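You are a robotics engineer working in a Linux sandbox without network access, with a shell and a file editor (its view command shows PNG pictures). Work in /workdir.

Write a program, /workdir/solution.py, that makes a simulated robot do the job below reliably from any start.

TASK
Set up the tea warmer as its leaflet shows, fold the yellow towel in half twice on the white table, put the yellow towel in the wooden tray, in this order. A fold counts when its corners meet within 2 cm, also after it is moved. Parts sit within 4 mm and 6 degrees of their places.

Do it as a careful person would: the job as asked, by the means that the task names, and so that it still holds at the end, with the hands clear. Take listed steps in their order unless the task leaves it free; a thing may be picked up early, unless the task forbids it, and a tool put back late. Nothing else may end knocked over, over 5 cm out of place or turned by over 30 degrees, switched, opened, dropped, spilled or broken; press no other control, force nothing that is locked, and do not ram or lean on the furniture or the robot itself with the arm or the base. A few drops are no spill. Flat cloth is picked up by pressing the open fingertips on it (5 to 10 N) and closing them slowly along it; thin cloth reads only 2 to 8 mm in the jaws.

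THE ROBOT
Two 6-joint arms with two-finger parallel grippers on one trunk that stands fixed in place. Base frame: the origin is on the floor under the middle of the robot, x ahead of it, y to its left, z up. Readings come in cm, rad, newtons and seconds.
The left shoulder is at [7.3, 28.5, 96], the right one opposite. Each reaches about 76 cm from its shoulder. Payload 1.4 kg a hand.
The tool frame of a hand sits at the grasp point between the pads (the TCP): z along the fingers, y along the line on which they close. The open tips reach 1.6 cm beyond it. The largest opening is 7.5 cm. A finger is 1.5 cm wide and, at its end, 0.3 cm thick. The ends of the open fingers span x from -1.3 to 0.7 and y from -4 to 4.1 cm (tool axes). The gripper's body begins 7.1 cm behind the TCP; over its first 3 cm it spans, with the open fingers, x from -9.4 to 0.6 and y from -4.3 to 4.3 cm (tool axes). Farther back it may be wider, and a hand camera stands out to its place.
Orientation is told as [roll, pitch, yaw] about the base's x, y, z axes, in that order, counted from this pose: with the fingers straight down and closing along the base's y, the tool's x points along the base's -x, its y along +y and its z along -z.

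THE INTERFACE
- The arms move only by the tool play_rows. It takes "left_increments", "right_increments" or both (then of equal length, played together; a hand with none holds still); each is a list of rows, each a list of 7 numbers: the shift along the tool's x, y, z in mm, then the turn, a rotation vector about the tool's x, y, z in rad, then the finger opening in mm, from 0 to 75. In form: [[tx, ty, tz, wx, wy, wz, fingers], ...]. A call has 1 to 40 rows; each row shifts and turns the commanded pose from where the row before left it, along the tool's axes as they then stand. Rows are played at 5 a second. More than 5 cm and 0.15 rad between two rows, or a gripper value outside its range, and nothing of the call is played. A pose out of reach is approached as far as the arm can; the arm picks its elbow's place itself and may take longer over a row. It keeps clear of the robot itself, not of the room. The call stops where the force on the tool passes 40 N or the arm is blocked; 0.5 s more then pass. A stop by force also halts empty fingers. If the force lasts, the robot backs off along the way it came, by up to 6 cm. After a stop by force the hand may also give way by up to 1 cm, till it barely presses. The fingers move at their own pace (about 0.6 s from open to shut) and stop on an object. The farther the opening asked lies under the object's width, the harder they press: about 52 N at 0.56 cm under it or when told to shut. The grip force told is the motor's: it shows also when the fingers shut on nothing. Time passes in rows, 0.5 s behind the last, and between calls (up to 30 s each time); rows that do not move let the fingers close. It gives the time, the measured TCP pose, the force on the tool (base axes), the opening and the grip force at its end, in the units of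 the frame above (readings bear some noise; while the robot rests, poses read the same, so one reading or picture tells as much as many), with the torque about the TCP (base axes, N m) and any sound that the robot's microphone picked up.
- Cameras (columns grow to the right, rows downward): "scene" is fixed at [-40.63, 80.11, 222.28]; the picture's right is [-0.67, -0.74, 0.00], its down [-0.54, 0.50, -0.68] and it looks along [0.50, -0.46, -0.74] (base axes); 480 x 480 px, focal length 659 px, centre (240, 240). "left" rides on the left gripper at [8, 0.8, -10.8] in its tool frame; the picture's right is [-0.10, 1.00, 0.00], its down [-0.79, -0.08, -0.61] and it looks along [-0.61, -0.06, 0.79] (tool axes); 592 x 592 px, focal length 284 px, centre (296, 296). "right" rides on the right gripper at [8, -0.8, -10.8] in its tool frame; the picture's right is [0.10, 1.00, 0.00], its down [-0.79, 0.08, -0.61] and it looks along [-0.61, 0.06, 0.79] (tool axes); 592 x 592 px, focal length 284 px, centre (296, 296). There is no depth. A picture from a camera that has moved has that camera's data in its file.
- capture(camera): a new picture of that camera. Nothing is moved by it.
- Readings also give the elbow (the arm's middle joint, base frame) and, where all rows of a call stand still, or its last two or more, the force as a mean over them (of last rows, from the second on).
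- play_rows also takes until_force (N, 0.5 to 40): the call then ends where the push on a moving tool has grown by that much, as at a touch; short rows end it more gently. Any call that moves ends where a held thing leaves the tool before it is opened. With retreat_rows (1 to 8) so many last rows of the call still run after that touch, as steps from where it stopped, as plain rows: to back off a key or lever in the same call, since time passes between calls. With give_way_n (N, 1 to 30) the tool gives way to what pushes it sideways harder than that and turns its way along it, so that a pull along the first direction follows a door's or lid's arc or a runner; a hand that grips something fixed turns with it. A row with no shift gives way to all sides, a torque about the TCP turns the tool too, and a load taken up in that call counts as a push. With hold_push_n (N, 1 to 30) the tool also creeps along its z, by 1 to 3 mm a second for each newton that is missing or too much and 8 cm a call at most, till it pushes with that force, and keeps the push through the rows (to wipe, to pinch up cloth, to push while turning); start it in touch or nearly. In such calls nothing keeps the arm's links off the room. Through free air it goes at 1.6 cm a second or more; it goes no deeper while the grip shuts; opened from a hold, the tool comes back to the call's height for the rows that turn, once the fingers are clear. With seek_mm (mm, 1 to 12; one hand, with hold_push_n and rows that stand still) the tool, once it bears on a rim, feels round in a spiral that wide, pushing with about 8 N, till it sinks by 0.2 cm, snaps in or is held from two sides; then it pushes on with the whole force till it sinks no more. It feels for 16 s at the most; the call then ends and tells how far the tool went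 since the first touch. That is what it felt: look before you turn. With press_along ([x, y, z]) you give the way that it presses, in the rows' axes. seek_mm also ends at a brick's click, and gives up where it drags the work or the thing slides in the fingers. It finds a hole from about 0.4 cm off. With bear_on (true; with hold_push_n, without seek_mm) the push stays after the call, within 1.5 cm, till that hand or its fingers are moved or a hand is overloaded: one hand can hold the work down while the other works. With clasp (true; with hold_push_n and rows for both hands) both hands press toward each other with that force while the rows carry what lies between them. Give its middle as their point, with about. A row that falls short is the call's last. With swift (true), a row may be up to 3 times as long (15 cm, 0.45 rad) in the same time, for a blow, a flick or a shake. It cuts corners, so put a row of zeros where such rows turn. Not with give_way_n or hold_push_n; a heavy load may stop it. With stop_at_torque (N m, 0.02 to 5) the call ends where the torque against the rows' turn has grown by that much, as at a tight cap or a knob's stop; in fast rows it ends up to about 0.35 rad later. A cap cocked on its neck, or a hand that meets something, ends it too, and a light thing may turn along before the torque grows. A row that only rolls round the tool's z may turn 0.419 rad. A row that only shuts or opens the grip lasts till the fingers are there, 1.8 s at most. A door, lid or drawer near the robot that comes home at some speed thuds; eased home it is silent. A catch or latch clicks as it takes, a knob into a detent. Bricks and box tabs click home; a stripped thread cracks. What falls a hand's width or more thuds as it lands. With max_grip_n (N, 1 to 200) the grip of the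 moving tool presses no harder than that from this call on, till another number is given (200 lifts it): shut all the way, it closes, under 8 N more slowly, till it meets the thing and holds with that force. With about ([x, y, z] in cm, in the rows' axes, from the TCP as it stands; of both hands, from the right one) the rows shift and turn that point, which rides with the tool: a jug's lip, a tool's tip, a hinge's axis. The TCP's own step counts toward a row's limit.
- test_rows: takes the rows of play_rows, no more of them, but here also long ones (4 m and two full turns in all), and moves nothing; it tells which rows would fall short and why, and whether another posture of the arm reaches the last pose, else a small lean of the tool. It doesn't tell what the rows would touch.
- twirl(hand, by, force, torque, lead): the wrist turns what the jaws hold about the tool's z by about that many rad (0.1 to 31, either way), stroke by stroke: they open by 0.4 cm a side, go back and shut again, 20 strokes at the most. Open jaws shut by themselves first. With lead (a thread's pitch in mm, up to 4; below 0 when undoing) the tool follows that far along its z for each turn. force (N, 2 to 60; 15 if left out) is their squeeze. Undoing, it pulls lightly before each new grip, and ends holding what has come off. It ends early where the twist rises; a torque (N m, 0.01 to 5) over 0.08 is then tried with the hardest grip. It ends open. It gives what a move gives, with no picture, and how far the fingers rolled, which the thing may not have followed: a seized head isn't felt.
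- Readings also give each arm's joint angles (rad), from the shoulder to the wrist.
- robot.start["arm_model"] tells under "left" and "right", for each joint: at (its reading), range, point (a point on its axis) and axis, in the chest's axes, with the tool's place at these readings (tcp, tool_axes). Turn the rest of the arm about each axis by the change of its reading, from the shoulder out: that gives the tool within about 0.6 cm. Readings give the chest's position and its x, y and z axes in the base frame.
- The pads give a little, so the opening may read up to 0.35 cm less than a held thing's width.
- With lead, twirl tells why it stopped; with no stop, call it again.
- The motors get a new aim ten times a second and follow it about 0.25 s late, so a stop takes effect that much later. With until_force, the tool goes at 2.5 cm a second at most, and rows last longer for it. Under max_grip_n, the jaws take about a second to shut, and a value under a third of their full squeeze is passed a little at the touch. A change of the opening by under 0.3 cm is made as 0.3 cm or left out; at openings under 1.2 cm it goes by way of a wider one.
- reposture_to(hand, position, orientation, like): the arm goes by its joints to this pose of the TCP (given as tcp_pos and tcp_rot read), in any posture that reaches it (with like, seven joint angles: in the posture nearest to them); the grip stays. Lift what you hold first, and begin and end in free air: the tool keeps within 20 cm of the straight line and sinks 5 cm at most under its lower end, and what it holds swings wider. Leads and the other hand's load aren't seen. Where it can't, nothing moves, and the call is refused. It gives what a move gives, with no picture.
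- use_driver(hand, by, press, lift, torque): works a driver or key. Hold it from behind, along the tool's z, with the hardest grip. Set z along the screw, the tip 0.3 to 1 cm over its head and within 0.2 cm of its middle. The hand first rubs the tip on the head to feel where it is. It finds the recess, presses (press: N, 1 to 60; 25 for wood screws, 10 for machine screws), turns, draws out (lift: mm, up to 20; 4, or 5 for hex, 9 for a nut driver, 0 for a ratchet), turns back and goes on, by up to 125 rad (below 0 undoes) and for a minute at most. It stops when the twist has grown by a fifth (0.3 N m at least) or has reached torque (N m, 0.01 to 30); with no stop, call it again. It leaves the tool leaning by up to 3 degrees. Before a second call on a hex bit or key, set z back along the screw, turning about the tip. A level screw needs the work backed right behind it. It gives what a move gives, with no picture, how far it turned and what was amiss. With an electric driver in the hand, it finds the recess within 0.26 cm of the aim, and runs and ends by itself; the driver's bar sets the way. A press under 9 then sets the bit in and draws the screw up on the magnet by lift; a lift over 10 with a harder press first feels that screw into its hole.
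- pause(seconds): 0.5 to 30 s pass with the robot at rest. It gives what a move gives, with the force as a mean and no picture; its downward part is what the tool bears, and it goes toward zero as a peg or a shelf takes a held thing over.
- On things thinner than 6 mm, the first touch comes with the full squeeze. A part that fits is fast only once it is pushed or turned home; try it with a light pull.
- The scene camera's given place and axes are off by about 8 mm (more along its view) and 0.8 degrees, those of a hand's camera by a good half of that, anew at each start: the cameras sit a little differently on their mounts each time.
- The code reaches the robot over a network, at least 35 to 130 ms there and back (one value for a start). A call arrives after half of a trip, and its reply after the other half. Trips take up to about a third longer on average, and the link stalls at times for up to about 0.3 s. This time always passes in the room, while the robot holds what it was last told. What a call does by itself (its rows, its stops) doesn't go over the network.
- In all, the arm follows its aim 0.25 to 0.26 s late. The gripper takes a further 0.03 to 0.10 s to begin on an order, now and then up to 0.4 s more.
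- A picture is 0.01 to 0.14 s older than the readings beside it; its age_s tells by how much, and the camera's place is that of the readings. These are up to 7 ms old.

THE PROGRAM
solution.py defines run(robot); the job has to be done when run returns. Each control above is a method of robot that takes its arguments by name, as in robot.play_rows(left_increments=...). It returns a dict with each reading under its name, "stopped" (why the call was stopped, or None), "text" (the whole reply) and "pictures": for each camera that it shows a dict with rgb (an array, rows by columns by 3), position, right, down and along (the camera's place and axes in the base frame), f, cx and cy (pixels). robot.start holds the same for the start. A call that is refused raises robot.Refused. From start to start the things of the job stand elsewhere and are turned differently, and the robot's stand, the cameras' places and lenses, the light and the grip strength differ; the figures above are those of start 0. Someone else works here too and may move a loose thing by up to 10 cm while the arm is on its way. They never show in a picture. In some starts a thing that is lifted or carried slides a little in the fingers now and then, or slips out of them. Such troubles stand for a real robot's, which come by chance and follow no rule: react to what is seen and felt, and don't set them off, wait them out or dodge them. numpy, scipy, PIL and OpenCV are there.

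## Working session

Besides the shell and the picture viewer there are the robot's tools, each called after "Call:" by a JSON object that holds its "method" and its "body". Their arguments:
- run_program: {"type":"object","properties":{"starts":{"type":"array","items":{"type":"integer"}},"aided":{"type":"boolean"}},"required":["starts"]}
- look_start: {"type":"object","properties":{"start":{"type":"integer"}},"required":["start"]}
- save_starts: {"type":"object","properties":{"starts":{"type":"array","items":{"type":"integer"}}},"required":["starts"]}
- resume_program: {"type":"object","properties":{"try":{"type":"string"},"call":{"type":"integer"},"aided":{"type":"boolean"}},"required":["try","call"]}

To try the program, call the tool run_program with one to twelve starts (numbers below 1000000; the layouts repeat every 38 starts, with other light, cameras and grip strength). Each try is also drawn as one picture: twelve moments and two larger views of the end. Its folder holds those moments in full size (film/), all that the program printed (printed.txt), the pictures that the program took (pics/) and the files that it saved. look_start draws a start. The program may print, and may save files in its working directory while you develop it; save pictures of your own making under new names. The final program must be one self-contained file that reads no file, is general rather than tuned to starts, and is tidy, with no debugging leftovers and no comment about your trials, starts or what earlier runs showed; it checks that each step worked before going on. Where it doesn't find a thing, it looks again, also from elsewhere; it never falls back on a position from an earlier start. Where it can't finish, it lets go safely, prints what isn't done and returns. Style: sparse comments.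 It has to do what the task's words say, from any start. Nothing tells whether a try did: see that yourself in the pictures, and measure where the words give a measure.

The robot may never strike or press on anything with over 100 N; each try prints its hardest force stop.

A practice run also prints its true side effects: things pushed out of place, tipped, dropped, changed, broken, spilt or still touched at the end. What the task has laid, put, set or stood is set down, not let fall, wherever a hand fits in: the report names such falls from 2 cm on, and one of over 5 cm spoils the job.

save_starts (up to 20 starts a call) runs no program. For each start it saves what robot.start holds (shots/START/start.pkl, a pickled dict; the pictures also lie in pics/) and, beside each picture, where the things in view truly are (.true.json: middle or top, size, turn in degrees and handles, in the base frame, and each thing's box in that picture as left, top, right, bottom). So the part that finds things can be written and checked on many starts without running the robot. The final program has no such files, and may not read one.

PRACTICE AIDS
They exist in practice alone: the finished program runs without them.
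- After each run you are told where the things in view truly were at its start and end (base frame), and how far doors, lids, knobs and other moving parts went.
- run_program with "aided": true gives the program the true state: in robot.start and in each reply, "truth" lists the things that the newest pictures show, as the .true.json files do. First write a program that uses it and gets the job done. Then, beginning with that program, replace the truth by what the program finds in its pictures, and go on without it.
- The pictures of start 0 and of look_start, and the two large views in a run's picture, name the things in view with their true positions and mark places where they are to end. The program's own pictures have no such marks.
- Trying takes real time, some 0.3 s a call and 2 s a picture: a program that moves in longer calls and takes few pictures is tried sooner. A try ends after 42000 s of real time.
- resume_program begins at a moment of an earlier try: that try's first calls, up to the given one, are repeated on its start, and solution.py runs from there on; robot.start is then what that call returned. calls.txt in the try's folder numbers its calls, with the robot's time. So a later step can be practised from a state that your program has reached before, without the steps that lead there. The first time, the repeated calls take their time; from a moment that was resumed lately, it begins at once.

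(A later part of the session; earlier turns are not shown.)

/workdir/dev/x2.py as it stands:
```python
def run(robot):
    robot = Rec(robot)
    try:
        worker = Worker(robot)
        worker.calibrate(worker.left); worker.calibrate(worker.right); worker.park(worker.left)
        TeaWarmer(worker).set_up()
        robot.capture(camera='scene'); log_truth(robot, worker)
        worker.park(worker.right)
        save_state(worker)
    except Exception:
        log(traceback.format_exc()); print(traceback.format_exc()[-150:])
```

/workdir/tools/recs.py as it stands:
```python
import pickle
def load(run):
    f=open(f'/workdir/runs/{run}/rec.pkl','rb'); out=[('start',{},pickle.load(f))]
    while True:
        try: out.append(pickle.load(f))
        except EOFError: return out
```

```bash
cd /workdir && grep -h "RESULT tail" runs/086_*/dev.txt; python tools/pm.py 3 500 46,0,546,400 086_start12:-1 086_start14:-1 086_start3:-1 086_start23:-1 086_start8:-1 086_start21:-1
```

```text
RESULT tail [3.3 3.8 3.9 2.8] [1.5 0.6 0.7 1.1]
RESULT tail [4.7 3.5 3.7 4.6] [1.3 0.6 0.7 1. ]
RESULT tail [6.8 2.8 3.3 4.6] [2.1 0.6 0.7 1.1]
RESULT tail [3.4 2.9 3.  3.5] [1.3 0.6 0.8 1. ]
RESULT tail [1.6 2.1 2.1 2.5] [1.2 0.6 0.7 1. ]
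RESULT tail [2.7 2.3 2.3 2.8] [1.5 0.6 0.7 1.1]
```

View /workdir/view/m.png

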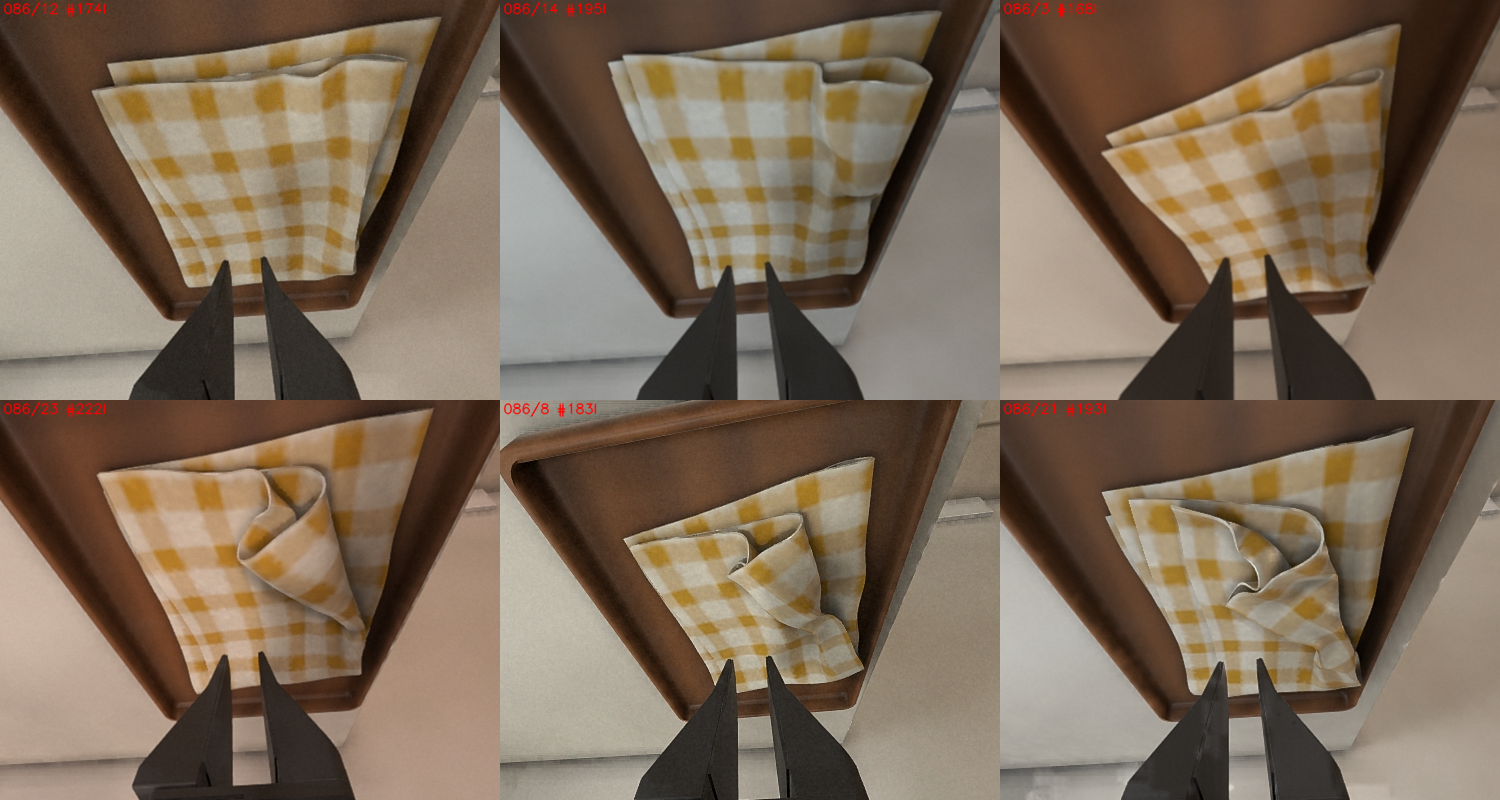

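```bash
cd /workdir && wc -l src/*.py dev/lab.py dev/rec.py dev/x2.py dev/x13.py && cat src/a_core.py src/d_motion.py
```

```text
   231 src/a_core.py
   180 src/b_shapes.py
   425 src/c_vision.py
   151 src/d_motion.py
   318 src/e_tea.py
    99 src/f_cloth.py
   552 src/g_towel.py
    44 dev/lab.py
    65 dev/rec.py
    11 dev/x2.py
    19 dev/x13.py
  2095 total
"""Sets up the tea warmer, folds the towel twice and lays it in the tray. Lengths are in cm."""
from collections import namedtuple
from itertools import product

import cv2
import numpy as np
from scipy import ndimage
from scipy.interpolate import CubicSpline
from scipy.spatial import ConvexHull, cKDTree
from scipy.spatial.transform import Rotation as Rot

TABLE = 74.0  # the world frame is tied to the table top; the hand cameras find how far off the arms read it
UP = np.array([0.0, 0.0, 1.0])
DOWNWARD = np.diag([-1.0, 1.0, -1.0])
norm = np.linalg.norm


class Failed(Exception):
    pass


class Slipped(Exception):
    pass


class Moved(Exception):
    pass


# ---------------------------------------------------------------- poses

def pose(p, R=np.eye(3)):
    T = np.eye(4)
    T[:3, :3], T[:3, 3] = R, p
    return T


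def turn(v):
    return Rot.from_rotvec(v).as_matrix()


def turn_of(R):
    return Rot.from_matrix(R).as_rotvec()


def apply(T, X):
    return np.asarray(X, float) @ T[:3, :3].T + T[:3, 3]


def inv(T):
    return pose(-T[:3, :3].T @ T[:3, 3], T[:3, :3].T)


def nudged(T, e):
    """T shifted by e[:3] and turned about its own origin by e[3:], in base axes."""
    return pose(T[:3, 3] + e[:3], turn(e[3:]) @ T[:3, :3])


def shifted(T, d):
    return pose(T[:3, 3] + d, T[:3, :3])


def gap(A, B):
    """The nudge that takes A to B."""
    return np.r_[B[:3, 3] - A[:3, 3], turn_of(B[:3, :3] @ A[:3, :3].T)]


def raised(T, dz):
    return shifted(T, UP * dz)


def between(A, B, step=2.5):
    g = gap(A, B)
    n = int(max(norm(g[:3]) / step, norm(g[3:]) / 0.2)) + 1
    return [nudged(A, g * (i + 1) / n) for i in range(n)]


def aim(p, yaw=0.0, lean=0.0, roll=0.0):
    """Tool pose in degrees; lean tips the fingers away from the hand's camera."""
    return pose(p, Rot.from_euler('xyz', [roll, -lean, yaw], degrees=True).as_matrix() @ DOWNWARD)


def yaw_of(T):
    return np.degrees(np.arctan2(T[1, 0], T[0, 0]))


def hand_yaw(T):
    return np.degrees(np.arctan2(-T[0, 1], T[1, 1]))


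def tilt_of(T):
    return np.degrees(np.arccos(min(1.0, T[2, 2])))


def wrap(angle, period=360.0):
    return (angle + period / 2) % period - period / 2


def heading(yaw):
    return np.array([np.cos(np.radians(yaw)), np.sin(np.radians(yaw)), 0.0])


def unit(v):
    return v / np.maximum(norm(v, axis=-1, keepdims=True), 1e-9)


# ---------------------------------------------------------------- arms

class Arm:
    """Kinematics of one arm, and a linear model of how far the tool lies from its reading."""

    MASSES = (1.0, 0.8, 0.4, 0.75)
    # Spread of: joint offsets, joint sag per N m, base tilt, tool offset, base shift, and what is left over at a posture.
    SPREAD = np.r_[np.radians([0.5, 1.2, 1.2, 4.5, 2.5, 3.5, 0.01, 0.1, 0.2, 0.6, 0.8, 0.1, 0.3, 0.4]),
                   [0.15] * 3, np.radians([0.7, 0.5, 0.3]), 0.25, 0.25, 0.35, [0.1] * 3, np.radians([0.25] * 3)]

    def __init__(self, start, side):
        model = start['arm_model'][side]
        self.side = side
        self.sign = 1.0 if side == 'left' else -1.0
        self.joints = [j for j, (low, high) in enumerate(model['range']) if high > low]
        chest = pose(start['chest position'], np.array(start['chest axes']).T)
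        self.at = np.array(model['at'])[self.joints]
        self.low, self.high = np.array(model['range'])[self.joints].T
        self.axes = unit(np.array(model['axis'])[self.joints]) @ chest[:3, :3].T
        self.points = apply(chest, np.array(model['point'])[self.joints])
        self.tool = chest @ pose(model['tcp'], turn(turn_of(np.array(model['tool_axes']).T)))
        self.opening, self.held, self.thing = 7.5, None, None
        self.load, self.load_at = 0.0, np.zeros(3)
        self.errors = np.zeros(len(self.SPREAD))
        self.mount = self.white = None
        self.zero = np.zeros((6, len(self.SPREAD)))  # the arm reads its place best with the hand hanging ahead of the shoulder
        self.zero[:3, :14] = self.sensitivity(self.inverse([aim((38, 30 * self.sign, 88))])[0][0])[:3, :14]
        self.read(start)

    def read(self, reply):
        side = self.side
        self.q = np.array(reply[side + '_joint angles'])[self.joints]
        self.reading = pose(reply[side + '_tcp_pos'], Rot.from_euler('xyz', reply[side + '_tcp_rot']).as_matrix() @ DOWNWARD)
        self.force = np.array(reply[side + '_force'])
        self.width = reply[side + '_width']
        self.error_terms = self.sensitivity(self.q)

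    @property
    def pose(self):
        return nudged(self.reading, self.error_terms @ self.errors)

    def persistence(self, q):
        """The share of the leftover error at the present posture that also holds at q."""
        return np.exp(-norm(q - self.q) / 0.5 - 0.02)

    def commands(self, poses):
        """The readings at which the tool truly has these poses."""
        postures = self.inverse([nudged(T, -self.error_terms @ self.errors) for T in poses])[0]
        return [nudged(T, -self.sensitivity(q) @ np.r_[self.errors[:-6], self.errors[-6:] * self.persistence(q)])
                for T, q in zip(poses, postures)]

    def room(self, poses):
        return self.inverse([nudged(T, -self.error_terms @ self.errors) for T in poses])[1]

    def body_room(self, poses):
        """How far the camera and the hand's corners stay from the robot's own platform and shoulders."""
        marks = [(8, 0.8 * self.sign, -10.8), (0.6, 5, -8), (0.6, -5, -8)]
        X = abs(np.array([apply(nudged(T, -self.error_terms @ self.errors), marks) for T in poses]))
        platform = norm(np.maximum(X - [14.8, 44, 82.8], 0), axis=2)
        shoulder = norm(X[..., :2] - [6, 30], axis=2) - 4.4
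        return (np.minimum(platform, shoulder) - [4.3, 2.7, 2.7]).min(1)

    def bearing(self, p):
        x, y = p[:2] - self.points[0, :2]
        return np.degrees(np.arctan2(y, x))

    def within_reach(self, poses, pivot=np.zeros(3)):
        """The poses, leant outward or inward as far as the arm needs."""
        poses = list(poses)
        for _ in range(10):
            leans = np.where(self.body_room(poses) < 0.3, -0.06, 0.08 * (self.room(poses) < 0.04))
            if not leans.any():
                break
            axes = [heading(self.bearing(T[:3, 3]) * (lean > 0) - 90) * lean for T, lean in zip(poses, leans)]
            poses = [nudged(T @ pose(pivot), np.r_[0, 0, 0, axis]) @ pose(-pivot) for T, axis in zip(poses, axes)]
        return poses

    def forward(self, q):
        n = len(q)
        R, t = np.tile(np.eye(3), (n, 1, 1)), np.zeros((n, 3))
        axes, points = np.zeros((n, 6, 3)), np.zeros((n, 6, 3))
        for j, (a, p) in enumerate(zip(self.axes, self.points)):
            axes[:, j], points[:, j] = R @ a, R @ p + t
            R = R @ turn(np.outer(q[:, j] - self.at[j], a))
            t = points[:, j] - R @ p
        tcp = R @ self.tool[:3, 3] + t
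        jacobian = np.concatenate([np.cross(axes, tcp[:, None] - points), axes], 2).transpose(0, 2, 1)
        return tcp, R @ self.tool[:3, :3], jacobian, axes, points

    def inverse(self, poses):
        """Joint angles for the poses, and the room (rad) left to the limits; negative when out of reach."""
        T = np.array(poses)
        offset = T[:, :2, 3] - self.points[0, :2]
        q = np.tile([0.0, 0.5, 1.4, 0.9, 1.57, 0.0], (len(T), 1))
        q[:, 0] = np.arctan2(offset[:, 1], offset[:, 0]) * self.axes[0, 2]
        weight = np.repeat([0.1, 1.0], 3)
        for _ in range(22):
            tcp, R, J = self.forward(q)[:3]
            e = np.c_[T[:, :3, 3] - tcp, turn_of(T[:, :3, :3] @ R.transpose(0, 2, 1))] * weight
            J = J * weight[:, None]
            Jt = J.transpose(0, 2, 1)
            step = np.linalg.solve(Jt @ J + 0.003 * np.eye(6), Jt @ e[..., None])[..., 0]
            step /= np.maximum(1.0, abs(step).max(1, keepdims=True) / 0.4)
            q = np.clip(q + step, self.low - [0, 0, -0.1, 0.5, 0, 1.2], self.high + [0, 0, 0, 0.5, 0, 1.2])
        room = np.minimum(q - self.low - [0, 0, 0.2, 0, 0.3, 0], self.high - q - [0, 0, 0, 0, 0.3, 0]).min(1)
        return q, np.where(norm(e, axis=1) < 0.01, room, -1.0)

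    def sensitivity(self, q):
        """Nudge of the true tool pose per unit of each error term."""
        tcp, R, J, axes, points = (v[0] for v in self.forward(q[None]))
        weights = zip(self.MASSES + (self.load,), (*points[2:5], points[5] + 4 * R[:, 2], tcp + R @ self.load_at), (2, 3, 4, 6, 6))
        torque = sum(m * 0.098 * (axes * np.cross(UP, x - points)).sum(1) * (np.arange(6) < k) for m, x, k in weights)
        tilts = np.c_[np.cross(np.eye(3)[:2], tcp - points[0]), np.eye(3)[:2]].T
        return np.c_[J, J * torque, tilts, np.kron(np.eye(2), R), np.eye(6)[:, :3], np.eye(6)] - self.zero


def rows_between(start, stops, openings, counts):
    rows = []
    for stop, opening, n in zip(stops, openings, counts):
        R, step = start[:3, :3], gap(start, stop) / n
        for _ in range(n):
            rows.append([*map(float, R.T @ step[:3] * 10), *map(float, R.T @ step[3:]), float(opening * 10)])
            R = turn(step[3:]) @ R
        start = stop
    return rows


# ---------------------------------------------------------------- moving and looking

class Worker:
    def __init__(self, robot):
        self.robot = robot
        self.left, self.right = self.arms = [Arm(robot.start, side) for side in ('left', 'right')]
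        self.world = World(self.arms)
        self.things = self.world.things

    def play(self, rows, **options):
        reply = self.robot.play_rows(**{arm.side + '_increments': r for arm, r in rows.items()}, **options)
        for arm in self.arms:
            before = arm.q
            arm.read(reply)
            if arm in rows:
                self.world.arm_moved(arm, before)
        stopped = reply['stopped'] or ('short' if len(rows) > 1 and 'out of reach' in reply['text'] else None)
        if any(arm.held and (arm.width < 0.7 * arm.held or 'left the tool' in (stopped or '')) for arm in self.arms):
            raise Slipped
        return stopped

    def follow(self, paths, speed=4.0, **options):
        """Moves each arm through its list of poses, all in step. Gives the reason if the move was stopped."""
        paths = {arm: arm.commands(path) for arm, path in paths.items()}
        lengths = [[max(norm(g[:3]) / speed, norm(g[3:]) / min(0.12, 0.05 * speed)) for g in map(gap, [arm.reading] + path, path)]
                   for arm, path in paths.items()]
        counts = np.max(lengths, axis=0).astype(int) + 1
        rows = {arm: rows_between(arm.reading, path, [arm.opening] * len(path), counts) for arm, path in paths.items()}
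        for first in range(0, counts.sum(), 40):
            stopped = self.play({arm: r[first:first + 40] for arm, r in rows.items()}, **options)
            if stopped:
                return stopped
        return None

    def reaches(self, arm, T):
        rows = rows_between(arm.reading, arm.commands([raised(T, 3), raised(T, -0.3)]), [arm.opening] * 2, [1, 1])
        return 'row 2' not in self.robot.test_rows(**{arm.side + '_increments': rows})['text']

    def move(self, arm, T, speed=2.0, **options):
        return self.follow({arm: [T]}, speed, **options)

    def settle(self, arm, T, across=0.15, height=0.15, tries=4):
        """Trims the tool onto T. The last stretch always leads down, so that the joints' friction acts the same way."""
        for _ in range(tries):
            miss = gap(arm.pose, T)
            if norm(miss[:2]) < across and abs(miss[2]) < height and norm(miss[3:]) < 0.015:
                return
            bob = miss[2] > -0.5 and (miss[2] > height or norm(miss[:2]) > 0.25)
            self.follow({arm: [raised(T, 0.9), T] if bob else [T]}, 0.6)

    def lift(self, arm, height, speed=1.5):
        self.move(arm, arm.within_reach([raised(arm.pose, height)])[0], speed)

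    def jaws(self, arm, *openings, **options):
        arm.opening, arm.held, arm.thing = openings[-1], None, None
        return self.play({arm: [[0, 0, 0, 0, 0, 0, float(10 * w)] for w in openings]}, **options)

    def travel(self, arm, T):
        """Goes up, across and down to T, no higher than needed to pass the parts."""
        start, opening, held = arm.pose, max(arm.opening, arm.width), arm.thing
        for height in max(start[2, 3], T[2, 3]) + np.arange(0, 24, 1.5):
            over = [raised(start, height - start[2, 3]), raised(T, height - T[2, 3])]
            across = arm.within_reach(over[:1] + between(*over))
            if self.world.clearance(across, opening, held=held).min() > (2.4 if arm.load else 1.7):
                break
        path = across[:1] * 2 + across[2:-1:2] + across[-1:] * 2 + [T]
        stopped = self.follow({arm: path}, 2.5 if held else 4.9)
        log('   travel', arm.side, T[:3, 3], round(hand_yaw(T)), 'height', round(height, 1), 'miss', gap(arm.pose, T)[:3])
        return stopped

    def picture(self, arm):
        view = View(self.robot.capture(camera=arm.side)['pictures'][arm.side], arm.white)
        arm.white = view.white
        view.pose = arm.pose @ arm.mount
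        return view

    def calibrate(self, arm):
        """Finds where the camera sits by the open fingers' outline, against other backgrounds if need be."""
        fits = []
        for yaw in (None, 0, -30, 30):
            if yaw is not None:
                self.park(arm, yaw)
            view = View(self.robot.capture(camera=arm.side)['pictures'][arm.side], None)
            fits.append(camera_mount(view, arm.reading, arm.width))
            log('   mount', arm.side, fits[-1][0][:3, 3], fits[-1][1])
            if fits[-1][1] > 0.85:
                break
        arm.mount, arm.white = max(fits, key=lambda fit: fit[1])[0], view.white

    def look(self, arm, *watched):
        """Fits all known parts in a new picture. Watched parts may have shifted a little."""
        world, view = self.world, self.picture(arm)
        for thing in watched:
            world.loosen(thing, 0.12)
        before = world.snapshot()
        met = world.fit(view, arm, world.known(), rough=True)
        view.edges_before = view.edges
        view.sizes = {thing: len(E) for thing, E in view.edges.items()}
        view.lost = [thing for thing in met if met[thing] < (0.6 if thing in watched else 0.45)]
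        if view.lost:
            world.restore(before)
            for thing in sorted(view.lost, key=view.sizes.get, reverse=True):
                if view.sizes[thing] < 20:
                    break
                world.loosen(thing, 0.8)
                share = world.fit(view, arm, world.trusted(view, thing), True).get(thing, 0)
                log('     wide', thing.name, round(met[thing], 2), round(share, 2))
                if share > 0.65:
                    view.lost.remove(thing)
                    found = thing.pose
                world.restore(before)
                if thing not in view.lost:
                    thing.pose = found
                    world.loosen(thing, 0.8)
                    before = world.snapshot()
            view.lost = [thing for thing in view.lost if met[thing] < 0.45]
            met = world.fit(view, arm, world.trusted(view))
        view.met = met
        debug_look(self, arm, view)
        return view

    def easiest(self, arm, poses, cost):
        cost = np.array(cost) + 1000 * (arm.room(poses) < 0.05) + 500 * (arm.body_room(poses) < 0.8)
        order = np.argsort(cost)[:30]
        cost[order] += 300 * (self.world.clearance([poses[i] for i in order], 7.5) < 1.5)
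        return poses[order[cost[order].argmin()]]

    def viewpoint(self, arm, target, distance=24.0, yaw=0.0):
        """A pose from which the hand's camera sees the target clear of the fingers."""
        ahead = apply(arm.mount, distance * unit(np.array([0.0, -0.5, 1.0])))
        choices = [(y, lean) for y in range(-75, 76, 15) for lean in range(-10, 46, 5)]
        poses = [aim(target - aim(0, y, lean)[:3, :3] @ ahead, y, lean) for y, lean in choices]
        return self.easiest(arm, poses, [abs(y - yaw) / 4 + abs(lean - 5) for y, lean in choices])

    def overview(self, arm, points, yaw=0.0):
        """A pose from which the hand's camera sees all the points clear of the shut fingers, closely and steeply."""
        poses, cost = [], []
        for y, lean, distance, row in product(range(-60, 31, 15), range(0, 41, 10), range(22, 50, 4), (-0.5, -0.4, -0.3)):
            R = aim(0, y, lean)[:3, :3]
            T = pose(points.mean(0) - R @ apply(arm.mount, distance * unit(np.array([0.0, row, 1.0]))), R)
            X = apply(inv(T @ arm.mount), points)
            u, v = X[:, :2].T / X[:, 2]
            if T[2, 3] > TABLE + 8 and abs(u).max() < 0.9 and v.min() > -0.92 and (v - 0.6 * abs(u)).max() < -0.17:
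                poses.append(T)
                cost.append(abs(y - yaw) / 4 + abs(lean - 10) / 4 + distance / 2)
        return self.easiest(arm, poses, cost)

    def park(self, arm, yaw=0):
        self.travel(arm, aim((27, arm.sign * 40, 99), yaw * arm.sign, 10))
```

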